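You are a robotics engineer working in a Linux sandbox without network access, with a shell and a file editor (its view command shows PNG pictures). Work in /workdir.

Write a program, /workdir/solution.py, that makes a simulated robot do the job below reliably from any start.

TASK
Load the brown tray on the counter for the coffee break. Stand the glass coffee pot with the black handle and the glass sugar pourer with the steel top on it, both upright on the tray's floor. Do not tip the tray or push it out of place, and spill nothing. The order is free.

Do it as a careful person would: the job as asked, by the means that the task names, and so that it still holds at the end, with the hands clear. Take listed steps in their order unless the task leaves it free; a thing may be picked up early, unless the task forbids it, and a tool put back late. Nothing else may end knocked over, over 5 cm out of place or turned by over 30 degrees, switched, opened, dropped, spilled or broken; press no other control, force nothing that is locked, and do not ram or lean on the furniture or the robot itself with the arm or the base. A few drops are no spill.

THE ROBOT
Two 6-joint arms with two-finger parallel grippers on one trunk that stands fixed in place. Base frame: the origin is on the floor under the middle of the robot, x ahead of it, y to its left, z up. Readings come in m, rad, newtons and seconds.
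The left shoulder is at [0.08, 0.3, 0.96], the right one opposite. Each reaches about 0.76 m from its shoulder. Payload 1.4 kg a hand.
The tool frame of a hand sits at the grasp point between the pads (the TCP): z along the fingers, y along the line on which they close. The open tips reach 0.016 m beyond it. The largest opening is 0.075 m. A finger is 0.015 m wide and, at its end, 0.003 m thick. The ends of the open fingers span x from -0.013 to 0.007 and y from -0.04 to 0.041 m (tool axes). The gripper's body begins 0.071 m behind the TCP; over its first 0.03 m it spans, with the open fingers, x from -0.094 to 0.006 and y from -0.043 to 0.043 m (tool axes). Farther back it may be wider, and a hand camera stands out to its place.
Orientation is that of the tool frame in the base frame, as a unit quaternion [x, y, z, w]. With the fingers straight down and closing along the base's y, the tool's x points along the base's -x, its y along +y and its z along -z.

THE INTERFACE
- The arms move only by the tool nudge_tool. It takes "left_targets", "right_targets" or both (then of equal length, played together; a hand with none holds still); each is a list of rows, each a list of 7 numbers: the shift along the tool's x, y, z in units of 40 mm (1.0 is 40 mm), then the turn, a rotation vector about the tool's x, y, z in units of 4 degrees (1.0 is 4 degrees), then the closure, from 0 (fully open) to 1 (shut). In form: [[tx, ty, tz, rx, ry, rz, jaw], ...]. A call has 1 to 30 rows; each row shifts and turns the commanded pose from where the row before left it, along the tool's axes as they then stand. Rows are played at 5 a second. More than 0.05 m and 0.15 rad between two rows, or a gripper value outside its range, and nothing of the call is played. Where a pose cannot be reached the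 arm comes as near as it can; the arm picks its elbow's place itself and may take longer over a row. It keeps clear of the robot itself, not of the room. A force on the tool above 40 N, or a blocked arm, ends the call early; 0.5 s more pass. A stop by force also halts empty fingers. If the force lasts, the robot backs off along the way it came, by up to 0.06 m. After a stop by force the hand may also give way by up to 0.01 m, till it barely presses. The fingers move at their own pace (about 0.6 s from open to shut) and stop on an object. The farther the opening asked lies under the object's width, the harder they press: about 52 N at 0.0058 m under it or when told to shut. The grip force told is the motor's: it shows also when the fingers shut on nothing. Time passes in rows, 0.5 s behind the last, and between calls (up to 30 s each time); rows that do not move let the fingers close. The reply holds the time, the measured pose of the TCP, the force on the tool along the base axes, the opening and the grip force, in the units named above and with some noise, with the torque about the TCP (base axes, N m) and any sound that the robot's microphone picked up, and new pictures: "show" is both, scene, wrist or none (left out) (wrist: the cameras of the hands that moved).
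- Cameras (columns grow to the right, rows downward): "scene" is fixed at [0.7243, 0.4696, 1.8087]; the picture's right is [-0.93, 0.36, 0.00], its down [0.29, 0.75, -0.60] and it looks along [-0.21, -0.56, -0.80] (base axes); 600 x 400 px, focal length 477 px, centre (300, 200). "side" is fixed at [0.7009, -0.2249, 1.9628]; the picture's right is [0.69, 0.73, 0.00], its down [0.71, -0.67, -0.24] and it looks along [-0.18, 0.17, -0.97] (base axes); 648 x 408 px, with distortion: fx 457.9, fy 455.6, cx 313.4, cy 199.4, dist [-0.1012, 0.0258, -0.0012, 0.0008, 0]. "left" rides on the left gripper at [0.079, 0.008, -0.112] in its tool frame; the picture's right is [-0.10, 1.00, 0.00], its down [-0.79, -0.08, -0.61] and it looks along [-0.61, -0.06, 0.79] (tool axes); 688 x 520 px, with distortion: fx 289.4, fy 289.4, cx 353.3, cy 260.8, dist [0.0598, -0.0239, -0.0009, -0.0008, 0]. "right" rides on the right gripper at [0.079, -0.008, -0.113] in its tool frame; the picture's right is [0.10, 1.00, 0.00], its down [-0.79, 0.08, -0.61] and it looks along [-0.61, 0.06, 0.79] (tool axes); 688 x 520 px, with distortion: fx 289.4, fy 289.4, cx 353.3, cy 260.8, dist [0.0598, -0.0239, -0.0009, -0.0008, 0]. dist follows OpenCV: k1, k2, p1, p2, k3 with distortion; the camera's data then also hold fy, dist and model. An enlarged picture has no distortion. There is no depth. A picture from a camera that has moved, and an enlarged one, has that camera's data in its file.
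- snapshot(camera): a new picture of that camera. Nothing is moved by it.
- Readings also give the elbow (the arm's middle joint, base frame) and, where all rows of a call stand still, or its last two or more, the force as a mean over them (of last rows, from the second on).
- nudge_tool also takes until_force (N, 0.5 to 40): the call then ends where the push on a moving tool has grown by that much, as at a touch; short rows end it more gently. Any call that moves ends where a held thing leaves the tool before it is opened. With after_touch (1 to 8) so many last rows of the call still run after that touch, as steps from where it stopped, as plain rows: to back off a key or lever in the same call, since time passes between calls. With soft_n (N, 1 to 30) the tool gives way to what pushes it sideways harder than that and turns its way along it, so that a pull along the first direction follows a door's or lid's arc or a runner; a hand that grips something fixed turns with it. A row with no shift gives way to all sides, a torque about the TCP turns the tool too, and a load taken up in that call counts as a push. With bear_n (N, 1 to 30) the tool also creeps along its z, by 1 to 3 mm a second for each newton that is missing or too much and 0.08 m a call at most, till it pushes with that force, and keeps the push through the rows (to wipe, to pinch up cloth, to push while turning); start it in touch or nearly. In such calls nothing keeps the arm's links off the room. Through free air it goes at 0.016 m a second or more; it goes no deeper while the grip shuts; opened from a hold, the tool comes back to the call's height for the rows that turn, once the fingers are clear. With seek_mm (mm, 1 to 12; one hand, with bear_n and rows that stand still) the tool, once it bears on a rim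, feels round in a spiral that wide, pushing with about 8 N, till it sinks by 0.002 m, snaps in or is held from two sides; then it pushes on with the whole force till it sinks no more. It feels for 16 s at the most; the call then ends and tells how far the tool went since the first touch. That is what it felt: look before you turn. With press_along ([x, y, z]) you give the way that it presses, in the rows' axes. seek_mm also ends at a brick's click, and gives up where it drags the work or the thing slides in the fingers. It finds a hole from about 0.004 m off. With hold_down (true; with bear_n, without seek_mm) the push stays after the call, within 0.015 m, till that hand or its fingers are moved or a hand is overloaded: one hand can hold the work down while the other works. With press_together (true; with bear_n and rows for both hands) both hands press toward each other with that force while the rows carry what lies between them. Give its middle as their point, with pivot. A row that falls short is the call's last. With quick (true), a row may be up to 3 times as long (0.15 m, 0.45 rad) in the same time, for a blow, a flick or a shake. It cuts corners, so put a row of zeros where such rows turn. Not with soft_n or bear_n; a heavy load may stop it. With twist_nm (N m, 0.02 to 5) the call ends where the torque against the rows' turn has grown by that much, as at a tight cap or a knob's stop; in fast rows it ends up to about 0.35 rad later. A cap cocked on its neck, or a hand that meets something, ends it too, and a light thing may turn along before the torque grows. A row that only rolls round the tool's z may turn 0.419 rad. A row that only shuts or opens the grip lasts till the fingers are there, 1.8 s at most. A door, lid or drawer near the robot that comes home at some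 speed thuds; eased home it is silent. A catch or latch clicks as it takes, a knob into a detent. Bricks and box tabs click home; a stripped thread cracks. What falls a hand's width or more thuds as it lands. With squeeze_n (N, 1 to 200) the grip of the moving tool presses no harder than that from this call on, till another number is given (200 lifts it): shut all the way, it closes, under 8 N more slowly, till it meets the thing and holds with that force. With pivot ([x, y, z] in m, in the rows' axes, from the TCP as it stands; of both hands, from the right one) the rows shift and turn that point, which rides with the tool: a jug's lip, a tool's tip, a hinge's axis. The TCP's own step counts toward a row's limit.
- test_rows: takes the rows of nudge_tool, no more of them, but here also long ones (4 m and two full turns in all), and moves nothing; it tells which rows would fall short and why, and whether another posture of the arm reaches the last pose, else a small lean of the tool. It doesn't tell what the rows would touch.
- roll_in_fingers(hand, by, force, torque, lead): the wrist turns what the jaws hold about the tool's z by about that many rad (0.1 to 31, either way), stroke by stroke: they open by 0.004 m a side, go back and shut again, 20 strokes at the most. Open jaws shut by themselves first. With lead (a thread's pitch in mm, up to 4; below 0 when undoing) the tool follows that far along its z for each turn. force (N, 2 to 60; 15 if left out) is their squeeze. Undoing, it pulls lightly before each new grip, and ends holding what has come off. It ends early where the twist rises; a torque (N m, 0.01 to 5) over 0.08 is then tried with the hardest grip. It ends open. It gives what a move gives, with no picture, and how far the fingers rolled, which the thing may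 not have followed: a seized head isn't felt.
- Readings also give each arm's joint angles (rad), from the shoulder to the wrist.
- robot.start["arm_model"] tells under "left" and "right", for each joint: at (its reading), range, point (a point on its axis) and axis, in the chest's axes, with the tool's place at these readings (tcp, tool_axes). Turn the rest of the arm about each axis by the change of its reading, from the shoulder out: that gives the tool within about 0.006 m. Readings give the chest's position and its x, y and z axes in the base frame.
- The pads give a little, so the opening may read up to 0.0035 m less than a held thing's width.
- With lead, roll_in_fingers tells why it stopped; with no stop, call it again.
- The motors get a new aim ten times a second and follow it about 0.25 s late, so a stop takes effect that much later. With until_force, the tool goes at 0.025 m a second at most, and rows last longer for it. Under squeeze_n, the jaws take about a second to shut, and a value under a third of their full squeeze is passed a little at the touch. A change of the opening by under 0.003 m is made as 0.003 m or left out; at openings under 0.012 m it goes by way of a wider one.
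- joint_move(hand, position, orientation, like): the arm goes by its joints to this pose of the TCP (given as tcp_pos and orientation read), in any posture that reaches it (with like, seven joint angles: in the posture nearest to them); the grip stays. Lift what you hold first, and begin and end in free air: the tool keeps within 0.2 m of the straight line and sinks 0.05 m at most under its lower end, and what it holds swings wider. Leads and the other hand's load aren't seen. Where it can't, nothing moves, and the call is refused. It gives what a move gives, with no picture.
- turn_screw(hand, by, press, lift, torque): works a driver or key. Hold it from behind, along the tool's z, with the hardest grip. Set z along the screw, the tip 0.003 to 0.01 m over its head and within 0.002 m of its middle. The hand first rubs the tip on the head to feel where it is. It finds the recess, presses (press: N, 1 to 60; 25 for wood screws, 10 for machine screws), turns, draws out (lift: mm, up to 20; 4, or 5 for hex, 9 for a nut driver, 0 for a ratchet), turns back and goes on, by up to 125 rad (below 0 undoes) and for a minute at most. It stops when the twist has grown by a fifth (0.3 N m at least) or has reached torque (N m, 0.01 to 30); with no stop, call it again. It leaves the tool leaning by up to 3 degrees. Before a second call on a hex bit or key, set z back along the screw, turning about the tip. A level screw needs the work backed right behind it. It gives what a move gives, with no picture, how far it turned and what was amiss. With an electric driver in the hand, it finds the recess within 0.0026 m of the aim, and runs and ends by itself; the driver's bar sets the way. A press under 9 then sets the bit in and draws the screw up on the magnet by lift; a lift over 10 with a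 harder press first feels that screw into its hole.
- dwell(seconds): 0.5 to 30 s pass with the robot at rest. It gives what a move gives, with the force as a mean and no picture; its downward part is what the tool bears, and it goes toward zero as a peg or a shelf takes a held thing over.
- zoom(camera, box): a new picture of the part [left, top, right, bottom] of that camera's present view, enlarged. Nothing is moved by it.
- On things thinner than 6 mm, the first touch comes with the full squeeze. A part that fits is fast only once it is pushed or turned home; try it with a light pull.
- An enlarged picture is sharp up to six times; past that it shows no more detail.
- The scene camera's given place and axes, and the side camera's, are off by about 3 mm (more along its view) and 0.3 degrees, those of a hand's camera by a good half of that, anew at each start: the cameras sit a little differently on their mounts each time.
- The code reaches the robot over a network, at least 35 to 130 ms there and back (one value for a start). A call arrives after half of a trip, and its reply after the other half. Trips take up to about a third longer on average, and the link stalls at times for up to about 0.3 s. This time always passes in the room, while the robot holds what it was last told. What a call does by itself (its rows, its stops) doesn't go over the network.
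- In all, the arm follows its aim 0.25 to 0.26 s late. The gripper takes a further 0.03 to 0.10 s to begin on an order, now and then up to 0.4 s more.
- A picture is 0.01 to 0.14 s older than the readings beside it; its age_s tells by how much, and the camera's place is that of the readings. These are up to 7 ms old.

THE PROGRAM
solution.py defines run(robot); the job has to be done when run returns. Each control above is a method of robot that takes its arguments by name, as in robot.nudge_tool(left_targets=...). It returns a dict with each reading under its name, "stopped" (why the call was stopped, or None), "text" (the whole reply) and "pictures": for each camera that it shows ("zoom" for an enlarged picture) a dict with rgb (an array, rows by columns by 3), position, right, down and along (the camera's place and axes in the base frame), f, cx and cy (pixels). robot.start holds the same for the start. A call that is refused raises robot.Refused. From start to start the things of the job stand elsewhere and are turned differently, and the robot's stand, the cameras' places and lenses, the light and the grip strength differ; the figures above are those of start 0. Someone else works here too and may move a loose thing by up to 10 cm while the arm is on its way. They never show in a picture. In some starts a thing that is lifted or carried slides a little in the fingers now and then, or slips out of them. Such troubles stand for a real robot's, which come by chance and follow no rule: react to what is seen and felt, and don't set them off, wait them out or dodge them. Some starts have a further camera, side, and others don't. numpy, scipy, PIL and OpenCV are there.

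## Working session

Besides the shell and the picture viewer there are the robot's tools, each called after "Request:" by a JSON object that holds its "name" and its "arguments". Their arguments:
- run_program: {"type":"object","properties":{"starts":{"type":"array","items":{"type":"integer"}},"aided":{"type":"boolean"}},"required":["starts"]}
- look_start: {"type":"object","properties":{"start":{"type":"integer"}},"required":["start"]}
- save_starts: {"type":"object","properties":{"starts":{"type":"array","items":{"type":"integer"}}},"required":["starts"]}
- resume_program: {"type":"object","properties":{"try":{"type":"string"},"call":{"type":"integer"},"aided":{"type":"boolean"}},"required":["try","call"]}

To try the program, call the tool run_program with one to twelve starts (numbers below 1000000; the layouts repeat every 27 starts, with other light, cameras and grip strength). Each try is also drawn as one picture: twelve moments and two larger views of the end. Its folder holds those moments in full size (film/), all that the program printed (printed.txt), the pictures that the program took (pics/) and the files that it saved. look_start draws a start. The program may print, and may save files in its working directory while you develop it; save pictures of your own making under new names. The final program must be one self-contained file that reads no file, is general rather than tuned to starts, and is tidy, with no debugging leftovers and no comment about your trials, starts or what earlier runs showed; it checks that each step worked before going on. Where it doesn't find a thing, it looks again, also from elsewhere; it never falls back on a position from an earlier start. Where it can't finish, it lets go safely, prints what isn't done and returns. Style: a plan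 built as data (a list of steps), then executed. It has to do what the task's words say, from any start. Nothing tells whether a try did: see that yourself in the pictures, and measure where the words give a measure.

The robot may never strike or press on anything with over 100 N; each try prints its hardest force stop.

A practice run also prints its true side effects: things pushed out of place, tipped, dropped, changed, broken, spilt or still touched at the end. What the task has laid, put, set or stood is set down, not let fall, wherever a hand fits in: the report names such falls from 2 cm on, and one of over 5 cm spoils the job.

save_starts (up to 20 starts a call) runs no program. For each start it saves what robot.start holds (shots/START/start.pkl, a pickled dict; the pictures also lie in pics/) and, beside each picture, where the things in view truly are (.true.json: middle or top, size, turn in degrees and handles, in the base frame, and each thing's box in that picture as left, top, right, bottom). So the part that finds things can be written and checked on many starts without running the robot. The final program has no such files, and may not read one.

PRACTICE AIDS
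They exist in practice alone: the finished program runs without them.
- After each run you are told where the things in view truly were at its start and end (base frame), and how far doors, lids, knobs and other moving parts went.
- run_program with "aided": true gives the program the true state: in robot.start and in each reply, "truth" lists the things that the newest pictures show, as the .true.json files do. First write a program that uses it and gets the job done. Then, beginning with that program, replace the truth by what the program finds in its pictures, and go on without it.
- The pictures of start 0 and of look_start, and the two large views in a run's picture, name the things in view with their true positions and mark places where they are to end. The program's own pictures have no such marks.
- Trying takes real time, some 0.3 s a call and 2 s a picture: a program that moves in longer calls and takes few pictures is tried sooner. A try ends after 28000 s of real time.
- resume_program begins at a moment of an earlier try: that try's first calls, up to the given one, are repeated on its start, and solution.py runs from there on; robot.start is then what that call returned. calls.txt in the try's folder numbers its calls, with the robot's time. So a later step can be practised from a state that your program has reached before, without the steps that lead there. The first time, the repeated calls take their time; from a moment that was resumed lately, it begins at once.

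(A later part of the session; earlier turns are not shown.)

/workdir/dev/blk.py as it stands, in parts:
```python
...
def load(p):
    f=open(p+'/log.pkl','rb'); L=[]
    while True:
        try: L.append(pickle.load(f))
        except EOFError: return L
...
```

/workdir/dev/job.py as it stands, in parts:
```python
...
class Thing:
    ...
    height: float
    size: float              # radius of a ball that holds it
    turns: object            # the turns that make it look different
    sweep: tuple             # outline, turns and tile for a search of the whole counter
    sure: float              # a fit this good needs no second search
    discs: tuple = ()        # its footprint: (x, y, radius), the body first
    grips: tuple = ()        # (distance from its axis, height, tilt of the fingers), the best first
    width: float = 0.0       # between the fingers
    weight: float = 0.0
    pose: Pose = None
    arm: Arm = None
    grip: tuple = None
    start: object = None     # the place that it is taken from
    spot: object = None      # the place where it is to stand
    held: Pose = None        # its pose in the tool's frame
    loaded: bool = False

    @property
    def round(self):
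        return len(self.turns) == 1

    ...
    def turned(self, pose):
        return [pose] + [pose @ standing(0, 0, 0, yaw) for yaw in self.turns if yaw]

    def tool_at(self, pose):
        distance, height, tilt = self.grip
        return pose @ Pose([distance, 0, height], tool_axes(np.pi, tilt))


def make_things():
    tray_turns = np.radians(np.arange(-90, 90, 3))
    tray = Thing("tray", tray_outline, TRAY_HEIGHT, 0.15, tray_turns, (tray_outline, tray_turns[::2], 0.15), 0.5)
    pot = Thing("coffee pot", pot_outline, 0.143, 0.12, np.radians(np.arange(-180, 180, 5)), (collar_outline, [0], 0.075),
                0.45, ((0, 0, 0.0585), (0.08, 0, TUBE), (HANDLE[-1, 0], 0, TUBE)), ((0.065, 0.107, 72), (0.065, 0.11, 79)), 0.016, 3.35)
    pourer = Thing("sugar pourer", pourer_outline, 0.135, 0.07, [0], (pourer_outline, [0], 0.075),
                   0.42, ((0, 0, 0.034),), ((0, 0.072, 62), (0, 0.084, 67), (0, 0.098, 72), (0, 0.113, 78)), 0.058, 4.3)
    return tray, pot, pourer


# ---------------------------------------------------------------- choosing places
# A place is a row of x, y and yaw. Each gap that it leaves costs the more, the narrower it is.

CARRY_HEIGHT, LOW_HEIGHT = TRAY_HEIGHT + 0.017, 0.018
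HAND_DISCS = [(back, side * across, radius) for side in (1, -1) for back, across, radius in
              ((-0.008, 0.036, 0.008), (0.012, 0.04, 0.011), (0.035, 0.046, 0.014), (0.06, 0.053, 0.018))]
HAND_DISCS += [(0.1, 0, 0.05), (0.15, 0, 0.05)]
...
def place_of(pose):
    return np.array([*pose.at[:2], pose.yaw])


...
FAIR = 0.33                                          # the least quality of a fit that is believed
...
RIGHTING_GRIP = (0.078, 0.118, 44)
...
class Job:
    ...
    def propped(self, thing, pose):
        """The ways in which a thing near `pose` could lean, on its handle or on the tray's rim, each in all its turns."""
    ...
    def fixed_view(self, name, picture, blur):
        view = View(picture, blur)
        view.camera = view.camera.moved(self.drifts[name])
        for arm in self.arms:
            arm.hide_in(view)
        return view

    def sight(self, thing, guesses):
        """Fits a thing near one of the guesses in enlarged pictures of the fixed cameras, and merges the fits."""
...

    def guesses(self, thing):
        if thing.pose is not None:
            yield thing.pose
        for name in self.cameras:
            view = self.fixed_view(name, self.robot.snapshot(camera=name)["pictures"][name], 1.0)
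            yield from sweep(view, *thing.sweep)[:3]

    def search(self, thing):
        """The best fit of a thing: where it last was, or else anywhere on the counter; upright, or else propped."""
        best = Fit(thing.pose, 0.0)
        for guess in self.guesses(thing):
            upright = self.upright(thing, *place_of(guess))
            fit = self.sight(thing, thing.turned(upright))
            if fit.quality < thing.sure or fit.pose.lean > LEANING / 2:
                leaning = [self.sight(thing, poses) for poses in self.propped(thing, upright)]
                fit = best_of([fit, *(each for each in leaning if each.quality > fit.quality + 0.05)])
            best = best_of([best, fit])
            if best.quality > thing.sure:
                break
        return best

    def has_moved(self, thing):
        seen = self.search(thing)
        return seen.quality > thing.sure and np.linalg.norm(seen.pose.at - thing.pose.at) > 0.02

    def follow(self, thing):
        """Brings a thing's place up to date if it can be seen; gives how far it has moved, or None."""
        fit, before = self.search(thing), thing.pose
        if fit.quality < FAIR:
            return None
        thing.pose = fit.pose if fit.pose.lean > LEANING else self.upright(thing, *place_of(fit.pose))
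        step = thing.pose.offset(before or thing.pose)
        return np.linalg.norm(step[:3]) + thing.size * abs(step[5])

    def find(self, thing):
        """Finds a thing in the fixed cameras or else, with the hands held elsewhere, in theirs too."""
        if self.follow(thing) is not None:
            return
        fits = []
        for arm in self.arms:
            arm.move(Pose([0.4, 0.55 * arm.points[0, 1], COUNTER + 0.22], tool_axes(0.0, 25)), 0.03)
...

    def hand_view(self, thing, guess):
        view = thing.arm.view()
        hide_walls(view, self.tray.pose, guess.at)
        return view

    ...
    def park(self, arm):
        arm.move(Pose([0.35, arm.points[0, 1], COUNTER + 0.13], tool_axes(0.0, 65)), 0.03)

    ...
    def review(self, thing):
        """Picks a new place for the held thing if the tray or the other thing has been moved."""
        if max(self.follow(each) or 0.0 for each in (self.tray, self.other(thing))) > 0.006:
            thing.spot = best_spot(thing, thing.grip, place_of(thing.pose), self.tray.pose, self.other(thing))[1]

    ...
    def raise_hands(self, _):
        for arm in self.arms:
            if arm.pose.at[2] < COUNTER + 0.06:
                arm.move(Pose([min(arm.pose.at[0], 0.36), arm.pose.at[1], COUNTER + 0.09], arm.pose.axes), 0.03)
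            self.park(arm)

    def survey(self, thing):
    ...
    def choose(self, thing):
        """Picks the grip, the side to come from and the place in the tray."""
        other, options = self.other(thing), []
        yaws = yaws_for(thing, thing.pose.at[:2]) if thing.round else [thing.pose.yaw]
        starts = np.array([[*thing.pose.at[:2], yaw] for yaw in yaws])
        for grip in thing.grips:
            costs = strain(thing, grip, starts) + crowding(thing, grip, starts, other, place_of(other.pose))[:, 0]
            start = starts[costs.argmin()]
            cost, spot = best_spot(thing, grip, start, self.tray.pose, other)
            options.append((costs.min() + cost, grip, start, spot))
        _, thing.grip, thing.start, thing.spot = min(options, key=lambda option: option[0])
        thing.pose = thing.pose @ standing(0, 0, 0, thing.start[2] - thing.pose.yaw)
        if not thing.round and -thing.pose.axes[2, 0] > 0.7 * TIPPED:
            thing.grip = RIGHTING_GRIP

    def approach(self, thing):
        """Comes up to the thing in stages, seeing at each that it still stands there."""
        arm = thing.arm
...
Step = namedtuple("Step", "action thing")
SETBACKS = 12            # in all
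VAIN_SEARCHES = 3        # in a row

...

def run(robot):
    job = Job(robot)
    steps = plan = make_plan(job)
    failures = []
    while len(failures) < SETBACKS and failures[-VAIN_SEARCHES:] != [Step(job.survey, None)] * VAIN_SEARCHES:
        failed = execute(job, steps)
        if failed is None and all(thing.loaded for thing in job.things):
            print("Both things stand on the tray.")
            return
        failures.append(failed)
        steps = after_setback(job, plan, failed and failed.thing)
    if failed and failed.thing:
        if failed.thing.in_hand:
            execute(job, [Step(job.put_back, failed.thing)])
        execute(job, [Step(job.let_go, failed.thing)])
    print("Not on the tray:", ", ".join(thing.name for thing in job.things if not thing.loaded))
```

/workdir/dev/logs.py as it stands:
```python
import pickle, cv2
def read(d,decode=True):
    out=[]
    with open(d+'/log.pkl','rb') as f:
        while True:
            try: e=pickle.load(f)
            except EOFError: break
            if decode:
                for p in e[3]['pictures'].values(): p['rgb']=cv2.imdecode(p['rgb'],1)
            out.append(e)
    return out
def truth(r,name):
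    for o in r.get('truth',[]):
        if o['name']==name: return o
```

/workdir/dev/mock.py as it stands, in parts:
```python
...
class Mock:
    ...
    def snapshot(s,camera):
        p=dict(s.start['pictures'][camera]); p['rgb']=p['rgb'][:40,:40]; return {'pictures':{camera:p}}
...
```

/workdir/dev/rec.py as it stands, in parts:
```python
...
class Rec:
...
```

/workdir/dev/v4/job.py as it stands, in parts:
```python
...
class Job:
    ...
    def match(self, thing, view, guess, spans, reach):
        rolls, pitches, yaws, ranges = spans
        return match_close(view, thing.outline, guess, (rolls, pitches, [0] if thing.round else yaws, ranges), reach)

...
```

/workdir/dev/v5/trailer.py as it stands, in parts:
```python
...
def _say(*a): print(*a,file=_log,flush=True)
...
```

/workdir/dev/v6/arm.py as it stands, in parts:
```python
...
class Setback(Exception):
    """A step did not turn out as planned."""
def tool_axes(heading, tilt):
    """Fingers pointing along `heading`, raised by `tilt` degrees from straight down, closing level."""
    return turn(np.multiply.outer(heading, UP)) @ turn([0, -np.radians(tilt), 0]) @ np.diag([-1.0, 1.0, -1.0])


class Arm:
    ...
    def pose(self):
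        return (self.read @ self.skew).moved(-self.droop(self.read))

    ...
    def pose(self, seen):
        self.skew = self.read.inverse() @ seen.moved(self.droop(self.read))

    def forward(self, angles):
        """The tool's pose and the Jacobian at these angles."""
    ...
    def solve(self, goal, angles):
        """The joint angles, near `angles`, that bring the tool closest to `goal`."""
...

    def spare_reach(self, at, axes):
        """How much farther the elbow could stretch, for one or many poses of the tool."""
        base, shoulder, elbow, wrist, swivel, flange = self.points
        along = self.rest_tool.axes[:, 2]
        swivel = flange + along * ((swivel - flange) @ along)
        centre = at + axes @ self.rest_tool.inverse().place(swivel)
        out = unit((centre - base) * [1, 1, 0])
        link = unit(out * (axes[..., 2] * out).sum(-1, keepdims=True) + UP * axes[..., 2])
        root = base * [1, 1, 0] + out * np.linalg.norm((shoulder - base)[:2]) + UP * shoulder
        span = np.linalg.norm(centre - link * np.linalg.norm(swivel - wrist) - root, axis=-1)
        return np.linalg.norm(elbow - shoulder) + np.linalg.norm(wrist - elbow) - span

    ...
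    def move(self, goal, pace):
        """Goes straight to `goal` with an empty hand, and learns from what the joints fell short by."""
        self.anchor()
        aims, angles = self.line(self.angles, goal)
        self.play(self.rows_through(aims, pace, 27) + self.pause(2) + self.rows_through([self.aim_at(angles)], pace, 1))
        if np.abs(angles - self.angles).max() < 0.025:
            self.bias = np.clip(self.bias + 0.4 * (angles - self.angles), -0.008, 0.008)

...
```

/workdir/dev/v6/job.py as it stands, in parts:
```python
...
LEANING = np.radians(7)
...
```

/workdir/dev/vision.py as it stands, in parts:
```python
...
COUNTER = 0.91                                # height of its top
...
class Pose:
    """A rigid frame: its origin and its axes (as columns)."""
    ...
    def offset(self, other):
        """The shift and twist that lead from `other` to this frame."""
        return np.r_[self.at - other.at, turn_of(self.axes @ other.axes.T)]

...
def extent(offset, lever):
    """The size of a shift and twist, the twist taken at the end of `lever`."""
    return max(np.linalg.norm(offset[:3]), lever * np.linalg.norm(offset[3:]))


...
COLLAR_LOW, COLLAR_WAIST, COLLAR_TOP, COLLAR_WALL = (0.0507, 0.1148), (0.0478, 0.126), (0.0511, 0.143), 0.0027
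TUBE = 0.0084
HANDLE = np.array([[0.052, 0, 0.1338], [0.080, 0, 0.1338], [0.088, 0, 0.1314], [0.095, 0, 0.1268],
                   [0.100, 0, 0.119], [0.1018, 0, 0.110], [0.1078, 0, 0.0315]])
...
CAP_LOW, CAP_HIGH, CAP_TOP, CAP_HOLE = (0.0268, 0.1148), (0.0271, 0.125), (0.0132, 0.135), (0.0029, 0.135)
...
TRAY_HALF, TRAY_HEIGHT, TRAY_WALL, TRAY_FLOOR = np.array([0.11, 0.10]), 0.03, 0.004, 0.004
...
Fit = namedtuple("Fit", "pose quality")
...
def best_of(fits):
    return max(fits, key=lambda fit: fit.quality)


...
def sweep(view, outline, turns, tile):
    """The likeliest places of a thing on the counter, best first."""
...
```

```bash
cd /workdir/runs; grep -h HAND 037_*/diag.txt; sed -n '70,90p' 036_start0/diag.txt | cut -c1-150
```

```text
HAND left tray [('0.63', '76'), ('0.62', '89'), ('0.67', '75')]
HAND left coffee pot [('0.68', '29'), ('0.18', '551'), ('0.39', '322')]
HAND left sugar pourer [('0.22', '497'), ('0.22', '502'), ('0.20', '504')]
HAND right tray [('0.71', '32'), ('0.50', '40'), ('0.45', '81')]
HAND right coffee pot [('0.59', '38'), ('0.30', '350'), ('0.38', '586')]
HAND right sugar pourer [('0.50', '22'), ('0.25', '435'), ('0.27', '101')]
HAND left tray [('0.71', '58'), ('0.58', '57'), ('0.39', '459')]
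HAND left coffee pot [('0.42', '31'), ('0.44', '347'), ('0.26', '221')]
HAND left sugar pourer [('0.33', '295'), ('0.24', '543'), ('0.24', '541')]
HAND right tray [('0.51', '52'), ('0.57', '29'), ('0.29', '371')]
HAND right coffee pot [('0.22', '63'), ('0.33', '390'), ('0.24', '371')]
HAND right sugar pourer [('0.46', '14'), ('0.21', '340'), ('0.18', '436')]
HAND left tray [('0.41', '64'), ('0.42', '139'), ('0.40', '140')]
HAND left coffee pot [('0.51', '50'), ('0.23', '369'), ('0.33', '362')]
HAND left sugar pourer [('0.31', '541'), ('0.24', '521'), ('0.21', '509')]
HAND right tray [('0.70', '19'), ('0.75', '61'), ('0.95', '15')]
HAND right coffee pot [('0.38', '41'), ('0.25', '379'), ('0.16', '346')]
HAND right sugar pourer [('0.50', '8'), ('0.24', '235'), ('0.20', '105')]
HAND left tray [('0.38', '103'), ('0.37', '116'), ('0.39', '66')]
HAND left coffee pot [('0.23', '487'), ('0.25', '609'), ('0.24', '608')]
HAND left sugar pourer [('0.23', '120'), ('0.22', '364'), ('0.16', '535')]
HAND right tray [('0.61', '13'), ('0.91', '10'), ('0.91', '10')]
HAND right coffee pot [('0.40', '17'), ('0.23', '412'), ('0.23', '626')]
HAND right sugar pourer [('0.43', '7'), ('0.27', '300'), ('0.19', '298')]
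   sight coffee pot [0.19] err [ 389.2 -588.2  960.7] yaw 40.4 lean 27.5/92 foot -0.051
   sight coffee pot [0.17] err [ 411.  -576.1  961.8] yaw -72.1 lean 27.1/92 foot -0.051
   sight coffee pot [0.17] err [ 408.5 -556.1  961.8] yaw -26.2 lean 27.1/92 foot -0.051
   sight coffee pot [0.09] err [ 237.1 -276.7  935.5] yaw -51.3 lean 0.1/92 foot -0.051
   sight coffee pot [0.19] err [ 213.5 -291.6  960.7] yaw 3.4 lean 27.1/92 foot -0.051
   sight coffee pot [0.2] err [ 264.9 -622.6  935.5] yaw 8.9 lean 0.5/92 foot -0.051
   sight coffee pot [0.14] err [ 219.7 -577.9  960.7] yaw 48.8 lean 27.8/92 foot -0.051
   sight coffee pot [0.25] err [ 236.3 -637.   954.1] yaw 10.9 lean 17.3/92 foot -0.051
   sight coffee pot [0.13] err [ 257.7 -587.9  954.1] yaw 42.5 lean 17.2/92 foot -0.051
   sight coffee pot [0.24] err [ 316.7 -787.4  935.5] yaw 15.0 lean 0.9/92 foot -0.051
   sight coffee pot [0.19] err [ 334.7 -757.4  960.7] yaw 4.0 lean 30.5/92 foot -0.051
  SETBACK the hand does not see the coffee pot where it was [0.0] err [ 388.4 -551.5  935.5] yaw 64.9 lean 0.0/92 foot -0.051
LET_GO coffee pot #81
   move miss [ 10.  -67.   -5.3  15.1   1.6   2.6] #83
   move miss [ 24.8 -64.4 -39.9  -1.4 -10.8  -2.3] #84
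SURVEY  #84
   sight tray [0.92] err [-1.2 -1.9 -0. ] yaw 0.3 lean 0.3/0 foot 0.910
   sight coffee pot [0.1] err [ 398.1 -524.3  935.5] yaw 49.3 lean 0.2/92 foot -0.051
   sight coffee pot [0.19] err [ 389.2 -588.1  960.7] yaw 40.4 lean 27.4/92 foot -0.051
   sight coffee pot [0.16] err [ 411.  -576.   961.8] yaw -72.1 lean 27.1/92 foot -0.051
   sight coffee pot [0.17] err [ 408.6 -556.1  961.8] yaw -26.2 lean 27.0/92 foot -0.051
```

View /workdir/view/p.png

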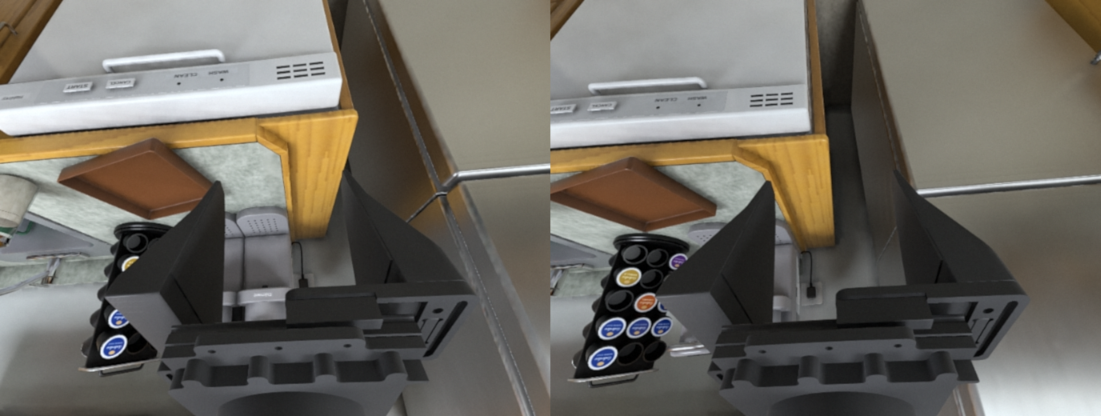

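```bash
cd /workdir/dev; python3 - <<'E'
j=open('job.py').read(); a=open('arm.py').read()
old=j[j.index('    def guesses(self, thing):'):j.index('    def hand_view(')]
new='''    def guesses(self, thing):
        if thing.pose is not None:
            yield thing.pose
        for name in self.cameras:
            view = self.fixed_view(name, self.robot.snapshot(camera=name)["pictures"][name], 1.0)
            yield from sweep(view, *thing.sweep)[:3]

    def hints(self, thing):
        """Guesses from the hands' cameras, held over the counter; they are too rough to go by unconfirmed."""
        for arm in self.arms:
            arm.move(Pose([0.45, 0.55 * arm.points[0, 1], COUNTER + 0.27], tool_axes(0.0, 95)), 0.03)
            view = arm.view()
            self.park(arm)
            yield from sweep(view, *thing.sweep)[:3]

    def search(self, thing, guesses):
        """The best fit of a thing near any of the guesses: upright, or else propped."""
        best = Fit(thing.pose, 0.0)
        for guess in guesses:
            upright = self.upright(thing, *place_of(guess))
            fit = self.sight(thing, thing.turned(upright))
            if fit.quality < thing.sure or fit.pose.lean > LEANING / 2:
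                leaning = [self.sight(thing, poses) for poses in self.propped(thing, upright)]
                fit = best_of([fit, *(each for each in leaning if each.quality > fit.quality + 0.05)])
            best = best_of([best, fit])
            if best.quality > thing.sure:
                break
        return best

    def has_moved(self, thing):
        seen = self.search(thing, self.guesses(thing))
        return seen.quality > thing.sure and np.linalg.norm(seen.pose.at - thing.pose.at) > 0.02

    def follow(self, thing, guesses):
        """Brings a thing's place up to date if it can be seen; gives how far it has moved, or None."""
        fit, before = self.search(thing, guesses), thing.pose
        if fit.quality < FAIR:
            return None
        thing.pose = fit.pose if fit.pose.lean > LEANING else self.upright(thing, *place_of(fit.pose))
        step = thing.pose.offset(before or thing.pose)
        return np.linalg.norm(step[:3]) + thing.size * abs(step[5])

    def find(self, thing):
        """Looks where the thing last was, then over the whole counter, then from elsewhere."""
        if all(self.follow(thing, source(thing)) is None for source in (self.guesses, self.hints)):
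            raise Setback(f"the {thing.name} is not to be seen")

'''
j=j.replace(old,new)
j=j.replace("self.follow(each) or 0.0","self.follow(each, self.guesses(each)) or 0.0")
j=j.replace('''            thing.grip = RIGHTING_GRIP
''','''            thing.grip = RIGHTING_GRIP
        if not thing.arm.reaches(thing.tool_at(thing.pose)):
            raise Setback(f"the {thing.name} is out of reach")
''')
j=j.replace('VAIN_SEARCHES = 3        # in a row','VAIN_LOOKS = 3           # in a row')
j=j.replace('''def run(robot):''','''def hopeless(job, failures):
    """Whether there were too many setbacks, or too many looks in a row that found nothing to take hold of."""
    vain = [step for step in failures[-VAIN_LOOKS:] if step and step.action in (job.survey, job.choose)]
    return len(failures) >= SETBACKS or len(vain) == VAIN_LOOKS


def run(robot):''')
j=j.replace("    while len(failures) < SETBACKS and failures[-VAIN_SEARCHES:] != [Step(job.survey, None)] * VAIN_SEARCHES:","    while not hopeless(job, failures):")
a=a.replace('''    def spare_reach(''','''    def reaches(self, goal):
        return extent(goal.offset(self.forward(self.solve(goal, self.angles))[0]), 0.15) < 0.01

    def spare_reach(''')
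open('job.py','w').write(j); open('arm.py','w').write(a)
E
cat > exp_hand.py <<'E'

def run(robot):
    robot=Rec(robot); job=Job(robot); job.raise_hands(None); job.survey(None)
    for thing in (job.tray,*job.things):
        H=list(job.hints(thing))
        _say('HAND',thing.name,['%.0f'%(1e3*np.linalg.norm(f.at-thing.pose.at)) for f in H])
        f=job.search(thing,H); _say('HAND ->','%.2f %.1f'%(f.quality,1e3*np.linalg.norm(f.pose.at-thing.pose.at)))
E
./build.sh dev && python3 mock.py "[(7,0.3),(4,0.3)]" && python3 t5.py | wc -l && ./build.sh dev exp_hand.py
```

```text
put_in: trouble
put_in: trouble
Both things stand on the tray.
7 30 calls 78 s [array([16., 16.]), array([17., 16.])]
bring_near: trouble
put_in: trouble
Both things stand on the tray.
4 38 calls 99 s [array([35., 10.]), array([13., 13.])]
27
```

Request:
{"name": "run_program", "arguments": {"starts": [0,7,16], "aided": true}}

```text
start 0: the program ran to its end; ended at 141 s after 73 calls; force stops 0; side effects: none; picture: runs/038_start0/film.png
truly, at the start (base frame, m): glass carafe middle [0.652, 0.14, 0.982], turned 180.0 degrees; fruit tray middle [0.683, -0.11, 0.925], turned 106.0 degrees; sugar pourer middle [0.647, -0.36, 0.977], turned 160.0 degrees; dishwasher cancel key middle [0.524, -0.086, 0.826], slid to -0.0 (shut 0.0, open 0.002)
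truly, at the end (base frame, m): glass carafe middle [0.652, 0.14, 0.982], turned 180.0 degrees; fruit tray middle [0.683, -0.11, 0.925], turned 106.0 degrees; sugar pourer middle [0.647, -0.36, 0.977], turned 160.0 degrees; dishwasher start key middle [0.524, -0.156, 0.826], slid to -0.0 (shut 0.0, open 0.002); dishwasher cancel key middle [0.524, -0.086, 0.826], slid to -0.0 (shut 0.0, open 0.002)
truly, parts that move: dishwasher cancel key slides from 0 (shut) to 2 (open) mm: -0 at the start, -0 to -0 on the way, -0 at the end; dishwasher start key slides from 0 (shut) to 2 (open) mm: -0 at the start, -0 to -0 on the way, -0 at the end

start 7: the program ran to its end; ended at 132 s after 71 calls; force stops 0; side effects: none; picture: runs/038_start7/film.png
truly, at the start (base frame, m): glass carafe middle [0.602, 0.24, 0.982], turned 180.0 degrees; fruit tray middle [0.624, 0.041, 0.925], turned 176.0 degrees; sugar pourer middle [0.584, -0.148, 0.977], turned -95.0 degrees; dishwasher start key middle [0.474, -0.056, 0.826], slid to -0.0 (shut 0.0, open 0.002); dishwasher cancel key middle [0.474, 0.014, 0.826], slid to -0.0 (shut 0.0, open 0.002); spoon middle [0.726, -0.518, 0.751], turned -80.0 degrees
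truly, at the end (base frame, m): glass carafe middle [0.602, 0.24, 0.982], turned 180.0 degrees; fruit tray middle [0.624, 0.041, 0.925], turned 176.0 degrees; sugar pourer middle [0.584, -0.148, 0.977], turned -95.0 degrees; dishwasher start key middle [0.474, -0.056, 0.826], slid to -0.0 (shut 0.0, open 0.002); dishwasher cancel key middle [0.474, 0.014, 0.826], slid to -0.0 (shut 0.0, open 0.002)
truly, parts that move: dishwasher start key slides from 0 (shut) to 2 (open) mm: -0 at the start, -0 to -0 on the way, -0 at the end; dishwasher cancel key slides from 0 (shut) to 2 (open) mm: -0 at the start, -0 to -0 on the way, -0 at the end; carafe brewer lid turns from 0 (shut) to 75 (open) degrees: -0 at the start, -0 to -0 on the way, -0 at the end

start 16: the program ran to its end; ended at 119 s after 65 calls; force stops 0; side effects: none; picture: runs/038_start16/film.png
truly, at the start (base frame, m): glass carafe middle [0.602, 0.19, 0.982], turned 180.0 degrees; fruit tray middle [0.637, -0.015, 0.925], turned 179.0 degrees; sugar pourer middle [0.572, -0.378, 0.977], turned 9.0 degrees; dishwasher start key middle [0.474, -0.106, 0.826], slid to -0.0 (shut 0.0, open 0.002); dishwasher cancel key middle [0.474, -0.036, 0.826], slid to -0.0 (shut 0.0, open 0.002)
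truly, at the end (base frame, m): glass carafe middle [0.602, 0.19, 0.982], turned 180.0 degrees; fruit tray middle [0.637, -0.015, 0.925], turned 179.0 degrees; sugar pourer middle [0.572, -0.378, 0.977], turned 9.0 degrees
truly, parts that move: dishwasher start key slides from 0 (shut) to 2 (open) mm: -0 at the start, -0 to -0 on the way, -0 at the end; dishwasher cancel key slides from 0 (shut) to 2 (open) mm: -0 at the start, -0 to -0 on the way, -0 at the end
```

```bash
cd /workdir/runs; grep -h HAND 038_*/diag.txt; grep -h 'move miss' 038_start0/diag.txt | tail -4; python3 - <<'E'
import sys; sys.path.insert(0,'/workdir/dev')
import logs,cv2
L=logs.read('/workdir/runs/038_start0')
ims=[e[3]['pictures'][c]['rgb'] for e in L[1:] for c in e[3]['pictures'] if c in('left','right')]
print(len(ims)); cv2.imwrite('/workdir/view/p.png',cv2.cvtColor(cv2.resize(cv2.hconcat([ims[0],ims[1]]),None,fx=.7,fy=.7),cv2.COLOR_RGB2BGR))
E
```

```text
HAND tray ['336', '206', '103', '372', '240', '126']
HAND -> 0.27 80.9
HAND coffee pot ['640', '680', '294', '493', '547', '385']
HAND -> 0.26 613.6
HAND sugar pourer ['145', '99', '94', '168', '112', '85']
HAND -> 0.17 93.9
HAND tray ['424', '285', '151', '459', '323', '192']
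HAND -> 0.18 418.2
HAND coffee pot ['716', '790', '607', '591', '459', '503']
HAND -> 0.22 627.4
HAND sugar pourer ['101', '33', '45', '131', '60', '17']
HAND -> 0.56 1.2
HAND tray ['480', '341', '202', '516', '378', '245']
HAND -> 0.18 392.0
HAND coffee pot ['868', '762', '657', '143', '357', '250']
HAND -> 0.26 911.4
HAND sugar pourer ['333', '262', '191', '362', '290', '219']
HAND -> 0.10 336.9
   move miss [-0.7  0.  -1.   0.2 -0.1  0. ] #56
   move miss [ 0.2  0.4  0.1 -0.2 -0.2  0.1] #58
   move miss [-0.6  1.4 -0.3  0.3 -0.1  0.3] #59
   move miss [ 0.3 -0.9  2.2 -0.1 -0.1 -0.1] #61
6
```

View /workdir/view/p.png

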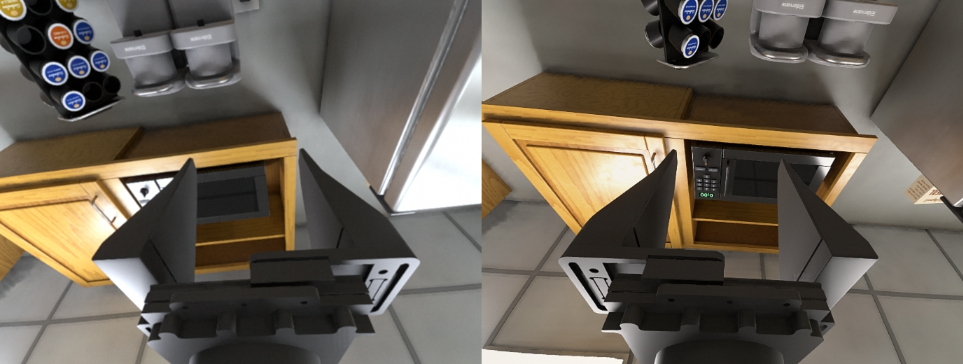

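```bash
cd /workdir/dev; sed -i 's/Pose(\[0.45, 0.55 \* arm.points\[0, 1\], COUNTER + 0.27\], tool_axes(0.0, 95))/Pose([0.5, 0.55 * arm.points[0, 1], COUNTER + 0.29], tool_axes(0.0, 28))/' job.py; grep -n 'COUNTER + 0.29' job.py; ./build.sh dev exp_hand.py
```

```text
244:            arm.move(Pose([0.5, 0.55 * arm.points[0, 1], COUNTER + 0.29], tool_axes(0.0, 28)), 0.03)
```

Request:
{"name": "run_program", "arguments": {"starts": [0,7,16], "aided": true}}

```text
start 0: the program ran to its end; ended at 128 s after 59 calls; force stops 0; side effects: none; picture: runs/039_start0/film.png
truly, at the start (base frame, m): glass carafe middle [0.652, 0.14, 0.982], turned 180.0 degrees; fruit tray middle [0.683, -0.11, 0.925], turned 106.0 degrees; sugar pourer middle [0.647, -0.36, 0.977], turned 160.0 degrees; dishwasher cancel key middle [0.524, -0.086, 0.826], slid to -0.0 (shut 0.0, open 0.002)
truly, at the end (base frame, m): glass carafe middle [0.652, 0.14, 0.982], turned 180.0 degrees; fruit tray middle [0.683, -0.11, 0.925], turned 106.0 degrees; sugar pourer middle [0.647, -0.36, 0.977], turned 160.0 degrees; dishwasher start key middle [0.524, -0.156, 0.826], slid to -0.0 (shut 0.0, open 0.002); dishwasher cancel key middle [0.524, -0.086, 0.826], slid to -0.0 (shut 0.0, open 0.002)
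truly, parts that move: dishwasher cancel key slides from 0 (shut) to 2 (open) mm: -0 at the start, -0 to -0 on the way, -0 at the end; dishwasher start key slides from 0 (shut) to 2 (open) mm: -0 at the start, -0 to -0 on the way, -0 at the end

start 7: the program ran to its end; ended at 155 s after 81 calls; force stops 0; side effects: none; picture: runs/039_start7/film.png
truly, at the start (base frame, m): glass carafe middle [0.602, 0.24, 0.982], turned 180.0 degrees; fruit tray middle [0.624, 0.041, 0.925], turned 176.0 degrees; sugar pourer middle [0.584, -0.148, 0.977], turned -95.0 degrees; dishwasher start key middle [0.474, -0.056, 0.826], slid to -0.0 (shut 0.0, open 0.002); dishwasher cancel key middle [0.474, 0.014, 0.826], slid to -0.0 (shut 0.0, open 0.002); spoon middle [0.726, -0.518, 0.751], turned -80.0 degrees
truly, at the end (base frame, m): glass carafe middle [0.602, 0.24, 0.982], turned 180.0 degrees; fruit tray middle [0.624, 0.041, 0.925], turned 176.0 degrees; sugar pourer middle [0.584, -0.148, 0.977], turned -95.0 degrees; dishwasher start key middle [0.474, -0.056, 0.826], slid to -0.0 (shut 0.0, open 0.002); dishwasher cancel key middle [0.474, 0.014, 0.826], slid to -0.0 (shut 0.0, open 0.002)
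truly, parts that move: dishwasher start key slides from 0 (shut) to 2 (open) mm: -0 at the start, -0 to -0 on the way, -0 at the end; dishwasher cancel key slides from 0 (shut) to 2 (open) mm: -0 at the start, -0 to -0 on the way, -0 at the end; carafe brewer lid turns from 0 (shut) to 75 (open) degrees: -0 at the start, -0 to -0 on the way, -0 at the end; carafe brewer twenty-two oz key slides from 0 (shut) to 2 (open) mm: -0 at the start, -0 to -0 on the way, -0 at the end; carafe brewer sixteen oz key slides from 0 (shut) to 2 (open) mm: -0 at the start, -0 to -0 on the way, -0 at the end; carafe brewer twelve oz key slides from 0 (shut) to 2 (open) mm: -0 at the start, -0 to -0 on the way, -0 at the end; pod brewer lid turns from 0 (shut) to 75 (open) degrees: -0 at the start, -0 to -0 on the way, -0 at the end; pod brewer six oz key slides from 0 (shut) to 2 (open) mm: -0 at the start, -0 to -0 on the way, -0 at the end

start 16: the program ran to its end; ended at 153 s after 78 calls; force stops 0; side effects: none; picture: runs/039_start16/film.png
truly, at the start (base frame, m): glass carafe middle [0.602, 0.19, 0.982], turned 180.0 degrees; fruit tray middle [0.637, -0.015, 0.925], turned 179.0 degrees; sugar pourer middle [0.572, -0.378, 0.977], turned 9.0 degrees; dishwasher start key middle [0.474, -0.106, 0.826], slid to -0.0 (shut 0.0, open 0.002); dishwasher cancel key middle [0.474, -0.036, 0.826], slid to -0.0 (shut 0.0, open 0.002)
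truly, at the end (base frame, m): glass carafe middle [0.602, 0.19, 0.982], turned 180.0 degrees; fruit tray middle [0.637, -0.015, 0.925], turned 179.0 degrees; sugar pourer middle [0.572, -0.378, 0.977], turned 9.0 degrees
truly, parts that move: dishwasher start key slides from 0 (shut) to 2 (open) mm: -0 at the start, -0 to -0 on the way, -0 at the end; dishwasher cancel key slides from 0 (shut) to 2 (open) mm: -0 at the start, -0 to -0 on the way, -0 at the end; carafe brewer lid turns from 0 (shut) to 75 (open) degrees: -0 at the start, -0 to -0 on the way, -0 at the end; carafe brewer twelve oz key slides from 0 (shut) to 2 (open) mm: -0 at the start, -0 to -0 on the way, -0 at the end; carafe brewer sixteen oz key slides from 0 (shut) to 2 (open) mm: -0 at the start, -0 to -0 on the way, -0 at the end; carafe brewer twenty-two oz key slides from 0 (shut) to 2 (open) mm: -0 at the start, -0 to -0 on the way, -0 at the end; pod brewer six oz key slides from 0 (shut) to 2 (open) mm: -0 at the start, -0 to -0 on the way, -0 at the end; pod brewer lid turns from 0 (shut) to 75 (open) degrees: -0 at the start, -0 to -0 on the way, -0 at the end
```

```bash
cd /workdir/runs; grep -h HAND 039_*/diag.txt; grep -h 'move miss' 039_start0/diag.txt | tail -4; python3 - <<'E'
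import sys; sys.path.insert(0,'/workdir/dev')
import logs,cv2
L=logs.read('/workdir/runs/039_start0')
ims=[e[3]['pictures'][c]['rgb'] for e in L[1:] for c in e[3]['pictures'] if c in('left','right')]
print(len(ims)); cv2.imwrite('/workdir/view/p.png',cv2.cvtColor(cv2.resize(cv2.hconcat([ims[0],ims[1]]),None,fx=.7,fy=.7),cv2.COLOR_RGB2BGR))
E
```

```text
HAND tray ['86', '508', '61', '8', '443', '81']
HAND -> 0.92 0.0
HAND coffee pot ['355', '13', '301', '376', '257', '47']
HAND -> 0.81 0.1
HAND sugar pourer ['487', '515', '227', '260', '20', '462']
HAND -> 0.62 0.0
HAND tray ['19', '39', '442', '24', '47', '51']
HAND -> 0.84 0.1
HAND coffee pot ['33', '262', '516', '76', '446', '398']
HAND -> 0.37 5.4
HAND sugar pourer ['329', '223', '678', '361', '323', '236']
HAND -> 0.25 315.6
HAND tray ['145', '68', '207', '46', '49', '31']
HAND -> 0.70 7.9
HAND coffee pot ['51', '485', '630', '419', '575', '284']
HAND -> 0.34 452.0
HAND sugar pourer ['477', '445', '190', '270', '199', '318']
HAND -> 0.23 297.3
   move miss [-6.8  0.6 26.9  5.5 17.8  0.2] #45
   move miss [ 1.6  1.4 -0.1 -0.1 -0.  -0.1] #47
   move miss [-4.   0.8 21.6 -5.9 18.  -0.5] #48
   move miss [-1.  -0.4  0.9  0.1 -0.3  0.1] #50
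6
```

View /workdir/view/p.png

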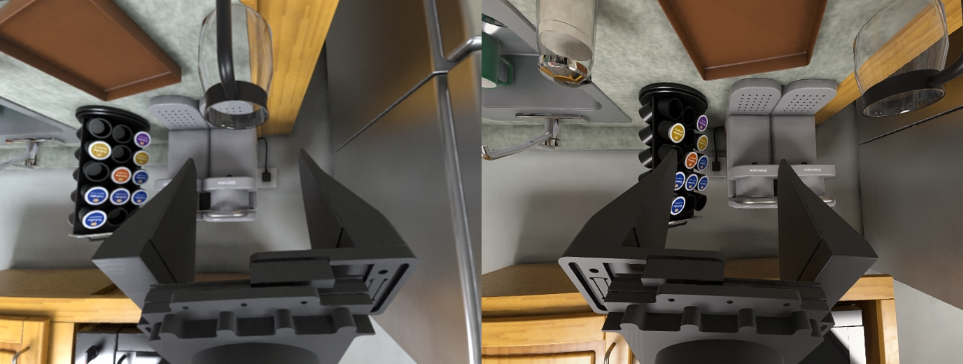

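```bash
cd /workdir/dev; sed -i 's/Pose(\[0.5, 0.55 \* arm.points\[0, 1\], COUNTER + 0.29\], tool_axes(0.0, 28))/Pose([0.38, 0.55 * arm.points[0, 1], COUNTER + 0.24], tool_axes(0.0, 38))/' job.py; python3 - <<'E'
import glob,re,numpy as np,pickle
from collections import defaultdict
T=defaultdict(list);F=defaultdict(list)
for f in sorted(glob.glob('/workdir/runs/0[23][0-9]_*/diag.txt')):
    if f.split('/')[3]<'029': continue
    step=''
    for l in open(f):
        if l[0]!=' ': step=l.split()[0]
        m=re.match(r'   sight (tray|coffee pot|sugar pourer) \[(.*?)\] err \[(.*?)\] yaw (\S+) lean (\S+)/(\S+)',l)
        if m and m[2] and step in('SURVEY','CONFIRM','APPROACH'):
            q=max(map(float,m[2].split(',')[-2:])); e=np.linalg.norm(list(map(float,m[3].split()))[:2])
            (T if e<8 and abs(float(m[5])-float(m[6]))<6 else F)[m[1]].append((q,round(e),f.split('/')[3],step))
for k in T:
    print(k,len(T[k]),'true low',sorted(T[k])[:6]); print('   false high',len(F[k]),sorted(F[k])[::-1][:8])
exec(''.join(open('/workdir/dev/'+f).read() for f in ('vision.py','arm.py','job.py')))
class R: pass
r=R(); r.start=pickle.load(open('/workdir/shots/0/start.pkl','rb')); j=Job(r)
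for a in j.arms:
    g=Pose([0.38, 0.55 * a.points[0, 1], COUNTER + 0.24], tool_axes(0.0, 38)); print(a.reaches(g),a.solve(g,a.angles).round(2))
E
```

```text
tray 199 true low [(0.61, 1, '030_start21', 'SURVEY'), (0.63, 6, '036_start25', 'SURVEY'), (0.64, 1, '030_start16', 'SURVEY'), (0.64, 1, '030_start21', 'SURVEY'), (0.64, 1, '036_start21', 'SURVEY'), (0.67, 4, '031_start67', 'SURVEY')]
   false high 12 [(0.93, 8, '036_start1', 'SURVEY'), (0.89, 10, '036_start4', 'SURVEY'), (0.87, 8, '036_start1', 'SURVEY'), (0.87, 8, '036_start1', 'SURVEY'), (0.86, 10, '036_start65', 'SURVEY'), (0.86, 8, '036_start1', 'SURVEY'), (0.85, 10, '036_start65', 'SURVEY'), (0.81, 10, '036_start65', 'SURVEY')]
coffee pot 278 true low [(0.58, 3, '031_start54', 'SURVEY'), (0.6, 4, '033_start73', 'SURVEY'), (0.61, 2, '036_start21', 'SURVEY'), (0.62, 1, '033_start72', 'SURVEY'), (0.62, 1, '033_start74', 'SURVEY'), (0.62, 1, '035_start74', 'SURVEY')]
   false high 990 [(0.74, 26, '034_start68', 'SURVEY'), (0.73, 31, '030_start26', 'APPROACH'), (0.73, 8, '036_start16', 'SURVEY'), (0.73, 8, '036_start16', 'SURVEY'), (0.72, 31, '030_start26', 'SURVEY'), (0.72, 9, '036_start68', 'SURVEY'), (0.72, 9, '036_start68', 'SURVEY'), (0.72, 9, '036_start68', 'SURVEY')]
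sugar pourer 288 true low [(0.42, 3, '030_start26', 'SURVEY'), (0.42, 6, '036_start19', 'SURVEY'), (0.44, 5, '036_start1', 'SURVEY'), (0.46, 4, '031_start57', 'APPROACH'), (0.46, 7, '036_start1', 'SURVEY'), (0.47, 4, '031_start57', 'APPROACH')]
   false high 44 [(0.62, 13, '036_start65', 'SURVEY'), (0.61, 14, '036_start65', 'APPROACH'), (0.6, 14, '036_start65', 'SURVEY'), (0.6, 14, '036_start65', 'APPROACH'), (0.6, 10, '036_start4', 'SURVEY'), (0.59, 13, '036_start65', 'SURVEY'), (0.59, 8, '036_start16', 'SURVEY'), (0.59, 8, '036_start16', 'APPROACH')]
True [0.49 0.07 1.13 1.34 1.87 0.4 ]
True [0.49 0.07 1.13 1.34 1.87 0.4 ]
```

```bash
cd /workdir/dev; python3 - <<'E'
import glob,re,numpy as np
from collections import defaultdict
F=defaultdict(list)
for f in sorted(glob.glob('/workdir/runs/0[23][0-9]_*/diag.txt')):
    if f.split('/')[3]<'029': continue
    for l in open(f):
        m=re.match(r'   sight (tray|coffee pot|sugar pourer) \[(.*?)\] err \[(.*?)\] yaw (\S+) lean (\S+)/(\S+)',l)
        if m and m[2]:
            q=max(map(float,m[2].split(',')[-(1 if '036_' in f else 2):])); e=np.linalg.norm(list(map(float,m[3].split()))[:2])
            if e>20: F[m[1]].append((q,round(e),m[5]+'/'+m[6],f.split('/')[3][:11]))
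for k in F: print(k,len(F[k]),sorted(set(F[k]))[::-1][:22])
E
```

```text
sugar pourer 53 [(0.26, 25, '0.4/0', '031_start55'), (0.25, 318, '1.3/0', '039_start16'), (0.23, 296, '0.6/0', '039_start7'), (0.22, 347, '1.2/0', '039_start16'), (0.22, 86, '1.0/0', '038_start16'), (0.22, 30, '0.2/0', '031_start55'), (0.22, 25, '3.0/1', '035_start72'), (0.22, 22, '0.1/0', '031_start65'), (0.22, 20, '1.4/9', '029_start31'), (0.21, 338, '0.5/0', '029_start25'), (0.21, 42, '0.2/0', '031_start57'), (0.21, 31, '1.9/9', '033_start74'), (0.19, 333, '0.2/0', '029_start25'), (0.19, 64, '0.3/0', '031_start57'), (0.17, 95, '0.3/0', '038_start0'), (0.16, 529, '0.1/0', '039_start0'), (0.16, 217, '0.5/0', '031_start57'), (0.16, 105, '0.3/0', '038_start0'), (0.16, 88, '0.4/0', '038_start0'), (0.15, 269, '0.4/0', '039_start0'), (0.15, 224, '0.1/0', '039_start7'), (0.15, 60, '0.2/0', '036_start21')]
coffee pot 983 [(0.74, 26, '29.7/30', '034_start68'), (0.73, 31, '22.2/25', '030_start26'), (0.72, 31, '22.3/25', '030_start26'), (0.66, 30, '22.1/25', '030_start26'), (0.63, 32, '22.7/20', '030_start21'), (0.56, 37, '23.1/20', '030_start21'), (0.54, 36, '16.6/20', '030_start21'), (0.53, 37, '24.6/20', '030_start21'), (0.53, 34, '24.6/20', '030_start21'), (0.52, 38, '23.6/20', '030_start21'), (0.46, 24, '16.2/20', '030_start16'), (0.43, 28, '18.6/20', '030_start16'), (0.4, 36, '23.7/20', '030_start21'), (0.37, 108, '29.2/0', '035_start7'), (0.37, 108, '28.8/0', '035_start7'), (0.34, 448, '25.1/0', '039_start7'), (0.31, 90, '29.3/92', '034_start68'), (0.3, 855, '26.3/92', '036_start0'), (0.3, 147, '15.2/92', '034_start68'), (0.3, 34, '0.5/30', '033_start68'), (0.3, 34, '0.4/30', '033_start68'), (0.3, 34, '0.3/30', '033_start68')]
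tray 25 [(0.5, 30, '0.0/0', '035_start10'), (0.39, 36, '0.3/0', '039_start7'), (0.36, 47, '0.3/0', '039_start0'), (0.3, 70, '0.1/0', '039_start0'), (0.27, 510, '0.1/0', '039_start0'), (0.27, 81, '0.3/0', '038_start0'), (0.18, 418, '0.6/0', '038_start16'), (0.18, 389, '0.1/0', '038_start7'), (0.18, 203, '0.3/0', '038_start16'), (0.15, 423, '0.2/0', '038_start16'), (0.14, 254, '0.2/0', '038_start0'), (0.13, 492, '0.1/0', '038_start7'), (0.13, 491, '0.1/0', '038_start7'), (0.12, 200, '0.0/0', '039_start7'), (0.12, 198, '0.1/0', '038_start7'), (0.11, 337, '0.2/0', '038_start0'), (0.1, 328, '0.0/0', '038_start7'), (0.1, 234, '0.1/0', '038_start0'), (0.09, 337, '0.1/0', '038_start0'), (0.07, 325, '0.1/0', '038_start16'), (0.07, 135, '0.0/0', '038_start16'), (0.05, 282, '0.1/0', '038_start16')]
```

```bash
cd /workdir/dev; python3 - <<'E'
j=open('job.py').read()
j=j.replace('''        if fit.quality < FAIR:
            return None
''','''        if fit.quality < 0.8 * thing.sure:
            return None
''')
old=j[j.index('def make_things():'):j.index('# ---------------------------------------------------------------- choosing places')]
new='''def make_things():
    tray_turns = np.radians(np.arange(-90, 90, 3))
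    tray = Thing("tray", tray_outline, height=TRAY_HEIGHT, size=0.15, turns=tray_turns,
                 sweep=(tray_outline, tray_turns[::2], 0.15), sure=0.5)
    pot = Thing("coffee pot", pot_outline, height=COLLAR_TOP[1], size=0.12, turns=np.radians(np.arange(-180, 180, 5)),
                sweep=(collar_outline, [0], 0.075), sure=0.48, width=0.016, weight=3.35,
                discs=((0, 0, 0.0585), (0.08, 0, TUBE), (HANDLE[-1, 0], 0, TUBE)),
                grips=((0.065, 0.107, 72), (0.065, 0.11, 79)))
    pourer = Thing("sugar pourer", pourer_outline, height=CAP_TOP[1], size=0.07, turns=[0],
                   sweep=(pourer_outline, [0], 0.075), sure=0.42, width=0.058, weight=4.3,
                   discs=((0, 0, 0.034),),
                   grips=((0, 0.072, 62), (0, 0.084, 67), (0, 0.098, 72), (0, 0.113, 78)))
    return tray, pot, pourer


'''
j=j.replace(old,new)
j=j.replace("    weight: float = 0.0\n","    weight: float = 0.0      # N\n")
open('job.py','w').write(j)
E
./build.sh dev && python3 mock.py "[(7,0.3),(4,0.3)]" && ./build.sh dev exp_hand.py
```

```text
put_in: trouble
put_in: trouble
Both things stand on the tray.
7 30 calls 78 s [array([16., 16.]), array([17., 16.])]
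bring_near: trouble
put_in: trouble
Both things stand on the tray.
4 38 calls 99 s [array([35., 10.]), array([13., 13.])]
```

Request:
{"name": "run_program", "arguments": {"starts": [7,16], "aided": true}}

```text
start 7: the program ran to its end; ended at 112 s after 63 calls; force stops 0; side effects: none; picture: runs/040_start7/film.png
truly, at the start (base frame, m): glass carafe middle [0.602, 0.24, 0.982], turned 180.0 degrees; fruit tray middle [0.624, 0.041, 0.925], turned 176.0 degrees; sugar pourer middle [0.584, -0.148, 0.977], turned -95.0 degrees; dishwasher start key middle [0.474, -0.056, 0.826], slid to -0.0 (shut 0.0, open 0.002); dishwasher cancel key middle [0.474, 0.014, 0.826], slid to -0.0 (shut 0.0, open 0.002); spoon middle [0.726, -0.518, 0.751], turned -80.0 degrees
truly, at the end (base frame, m): glass carafe middle [0.602, 0.24, 0.982], turned 180.0 degrees; fruit tray middle [0.624, 0.041, 0.925], turned 176.0 degrees; sugar pourer middle [0.584, -0.148, 0.977], turned -95.0 degrees; dishwasher start key middle [0.474, -0.056, 0.826], slid to -0.0 (shut 0.0, open 0.002); dishwasher cancel key middle [0.474, 0.014, 0.826], slid to -0.0 (shut 0.0, open 0.002)
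truly, parts that move: dishwasher start key slides from 0 (shut) to 2 (open) mm: -0 at the start, -0 to -0 on the way, -0 at the end; dishwasher cancel key slides from 0 (shut) to 2 (open) mm: -0 at the start, -0 to -0 on the way, -0 at the end

start 16: the program ran to its end; ended at 133 s after 81 calls; force stops 0; side effects: none; picture: runs/040_start16/film.png
truly, at the start (base frame, m): glass carafe middle [0.602, 0.19, 0.982], turned 180.0 degrees; fruit tray middle [0.637, -0.015, 0.925], turned 179.0 degrees; sugar pourer middle [0.572, -0.378, 0.977], turned 9.0 degrees; dishwasher start key middle [0.474, -0.106, 0.826], slid to -0.0 (shut 0.0, open 0.002); dishwasher cancel key middle [0.474, -0.036, 0.826], slid to -0.0 (shut 0.0, open 0.002)
truly, at the end (base frame, m): glass carafe middle [0.602, 0.19, 0.982], turned 180.0 degrees; fruit tray middle [0.637, -0.015, 0.925], turned 179.0 degrees; sugar pourer middle [0.572, -0.378, 0.977], turned 9.0 degrees; dishwasher start key middle [0.474, -0.106, 0.826], slid to -0.0 (shut 0.0, open 0.002)
truly, parts that move: dishwasher start key slides from 0 (shut) to 2 (open) mm: -0 at the start, -0 to -0 on the way, -0 at the end; dishwasher cancel key slides from 0 (shut) to 2 (open) mm: -0 at the start, -0 to -0 on the way, -0 at the end
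```

```bash
cd /workdir/runs; grep -h HAND 040_*/diag.txt; grep -h 'move miss' 040_start7/diag.txt | tail -4
```

```text
HAND tray ['81', '13', '428', '78', '10', '98']
HAND -> 0.82 0.0
HAND coffee pot ['61', '228', '315', '89', '389', '59']
HAND -> 0.28 56.4
HAND sugar pourer ['316', '301', '542', '20', '311', '245']
HAND -> 0.56 0.6
HAND tray ['84', '155', '132', '48', '28', '34']
HAND -> 0.59 19.6
HAND coffee pot ['645', '643', '612', '19', '640', '401']
HAND -> 0.75 0.1
HAND sugar pourer ['170', '342', '414', '5', '355', '288']
HAND -> 0.53 0.0
   move miss [-0.8  0.1 -1.1  0.1  0.3  0.1] #50
   move miss [ 0.4 -0.1  0.8 -0.1 -0.2 -0.2] #52
   move miss [-0.3  0.4 -0.6 -0.1  0.1  0.1] #53
   move miss [ 0.8 -0.7  0.5  0.  -0.1  0.2] #55
```

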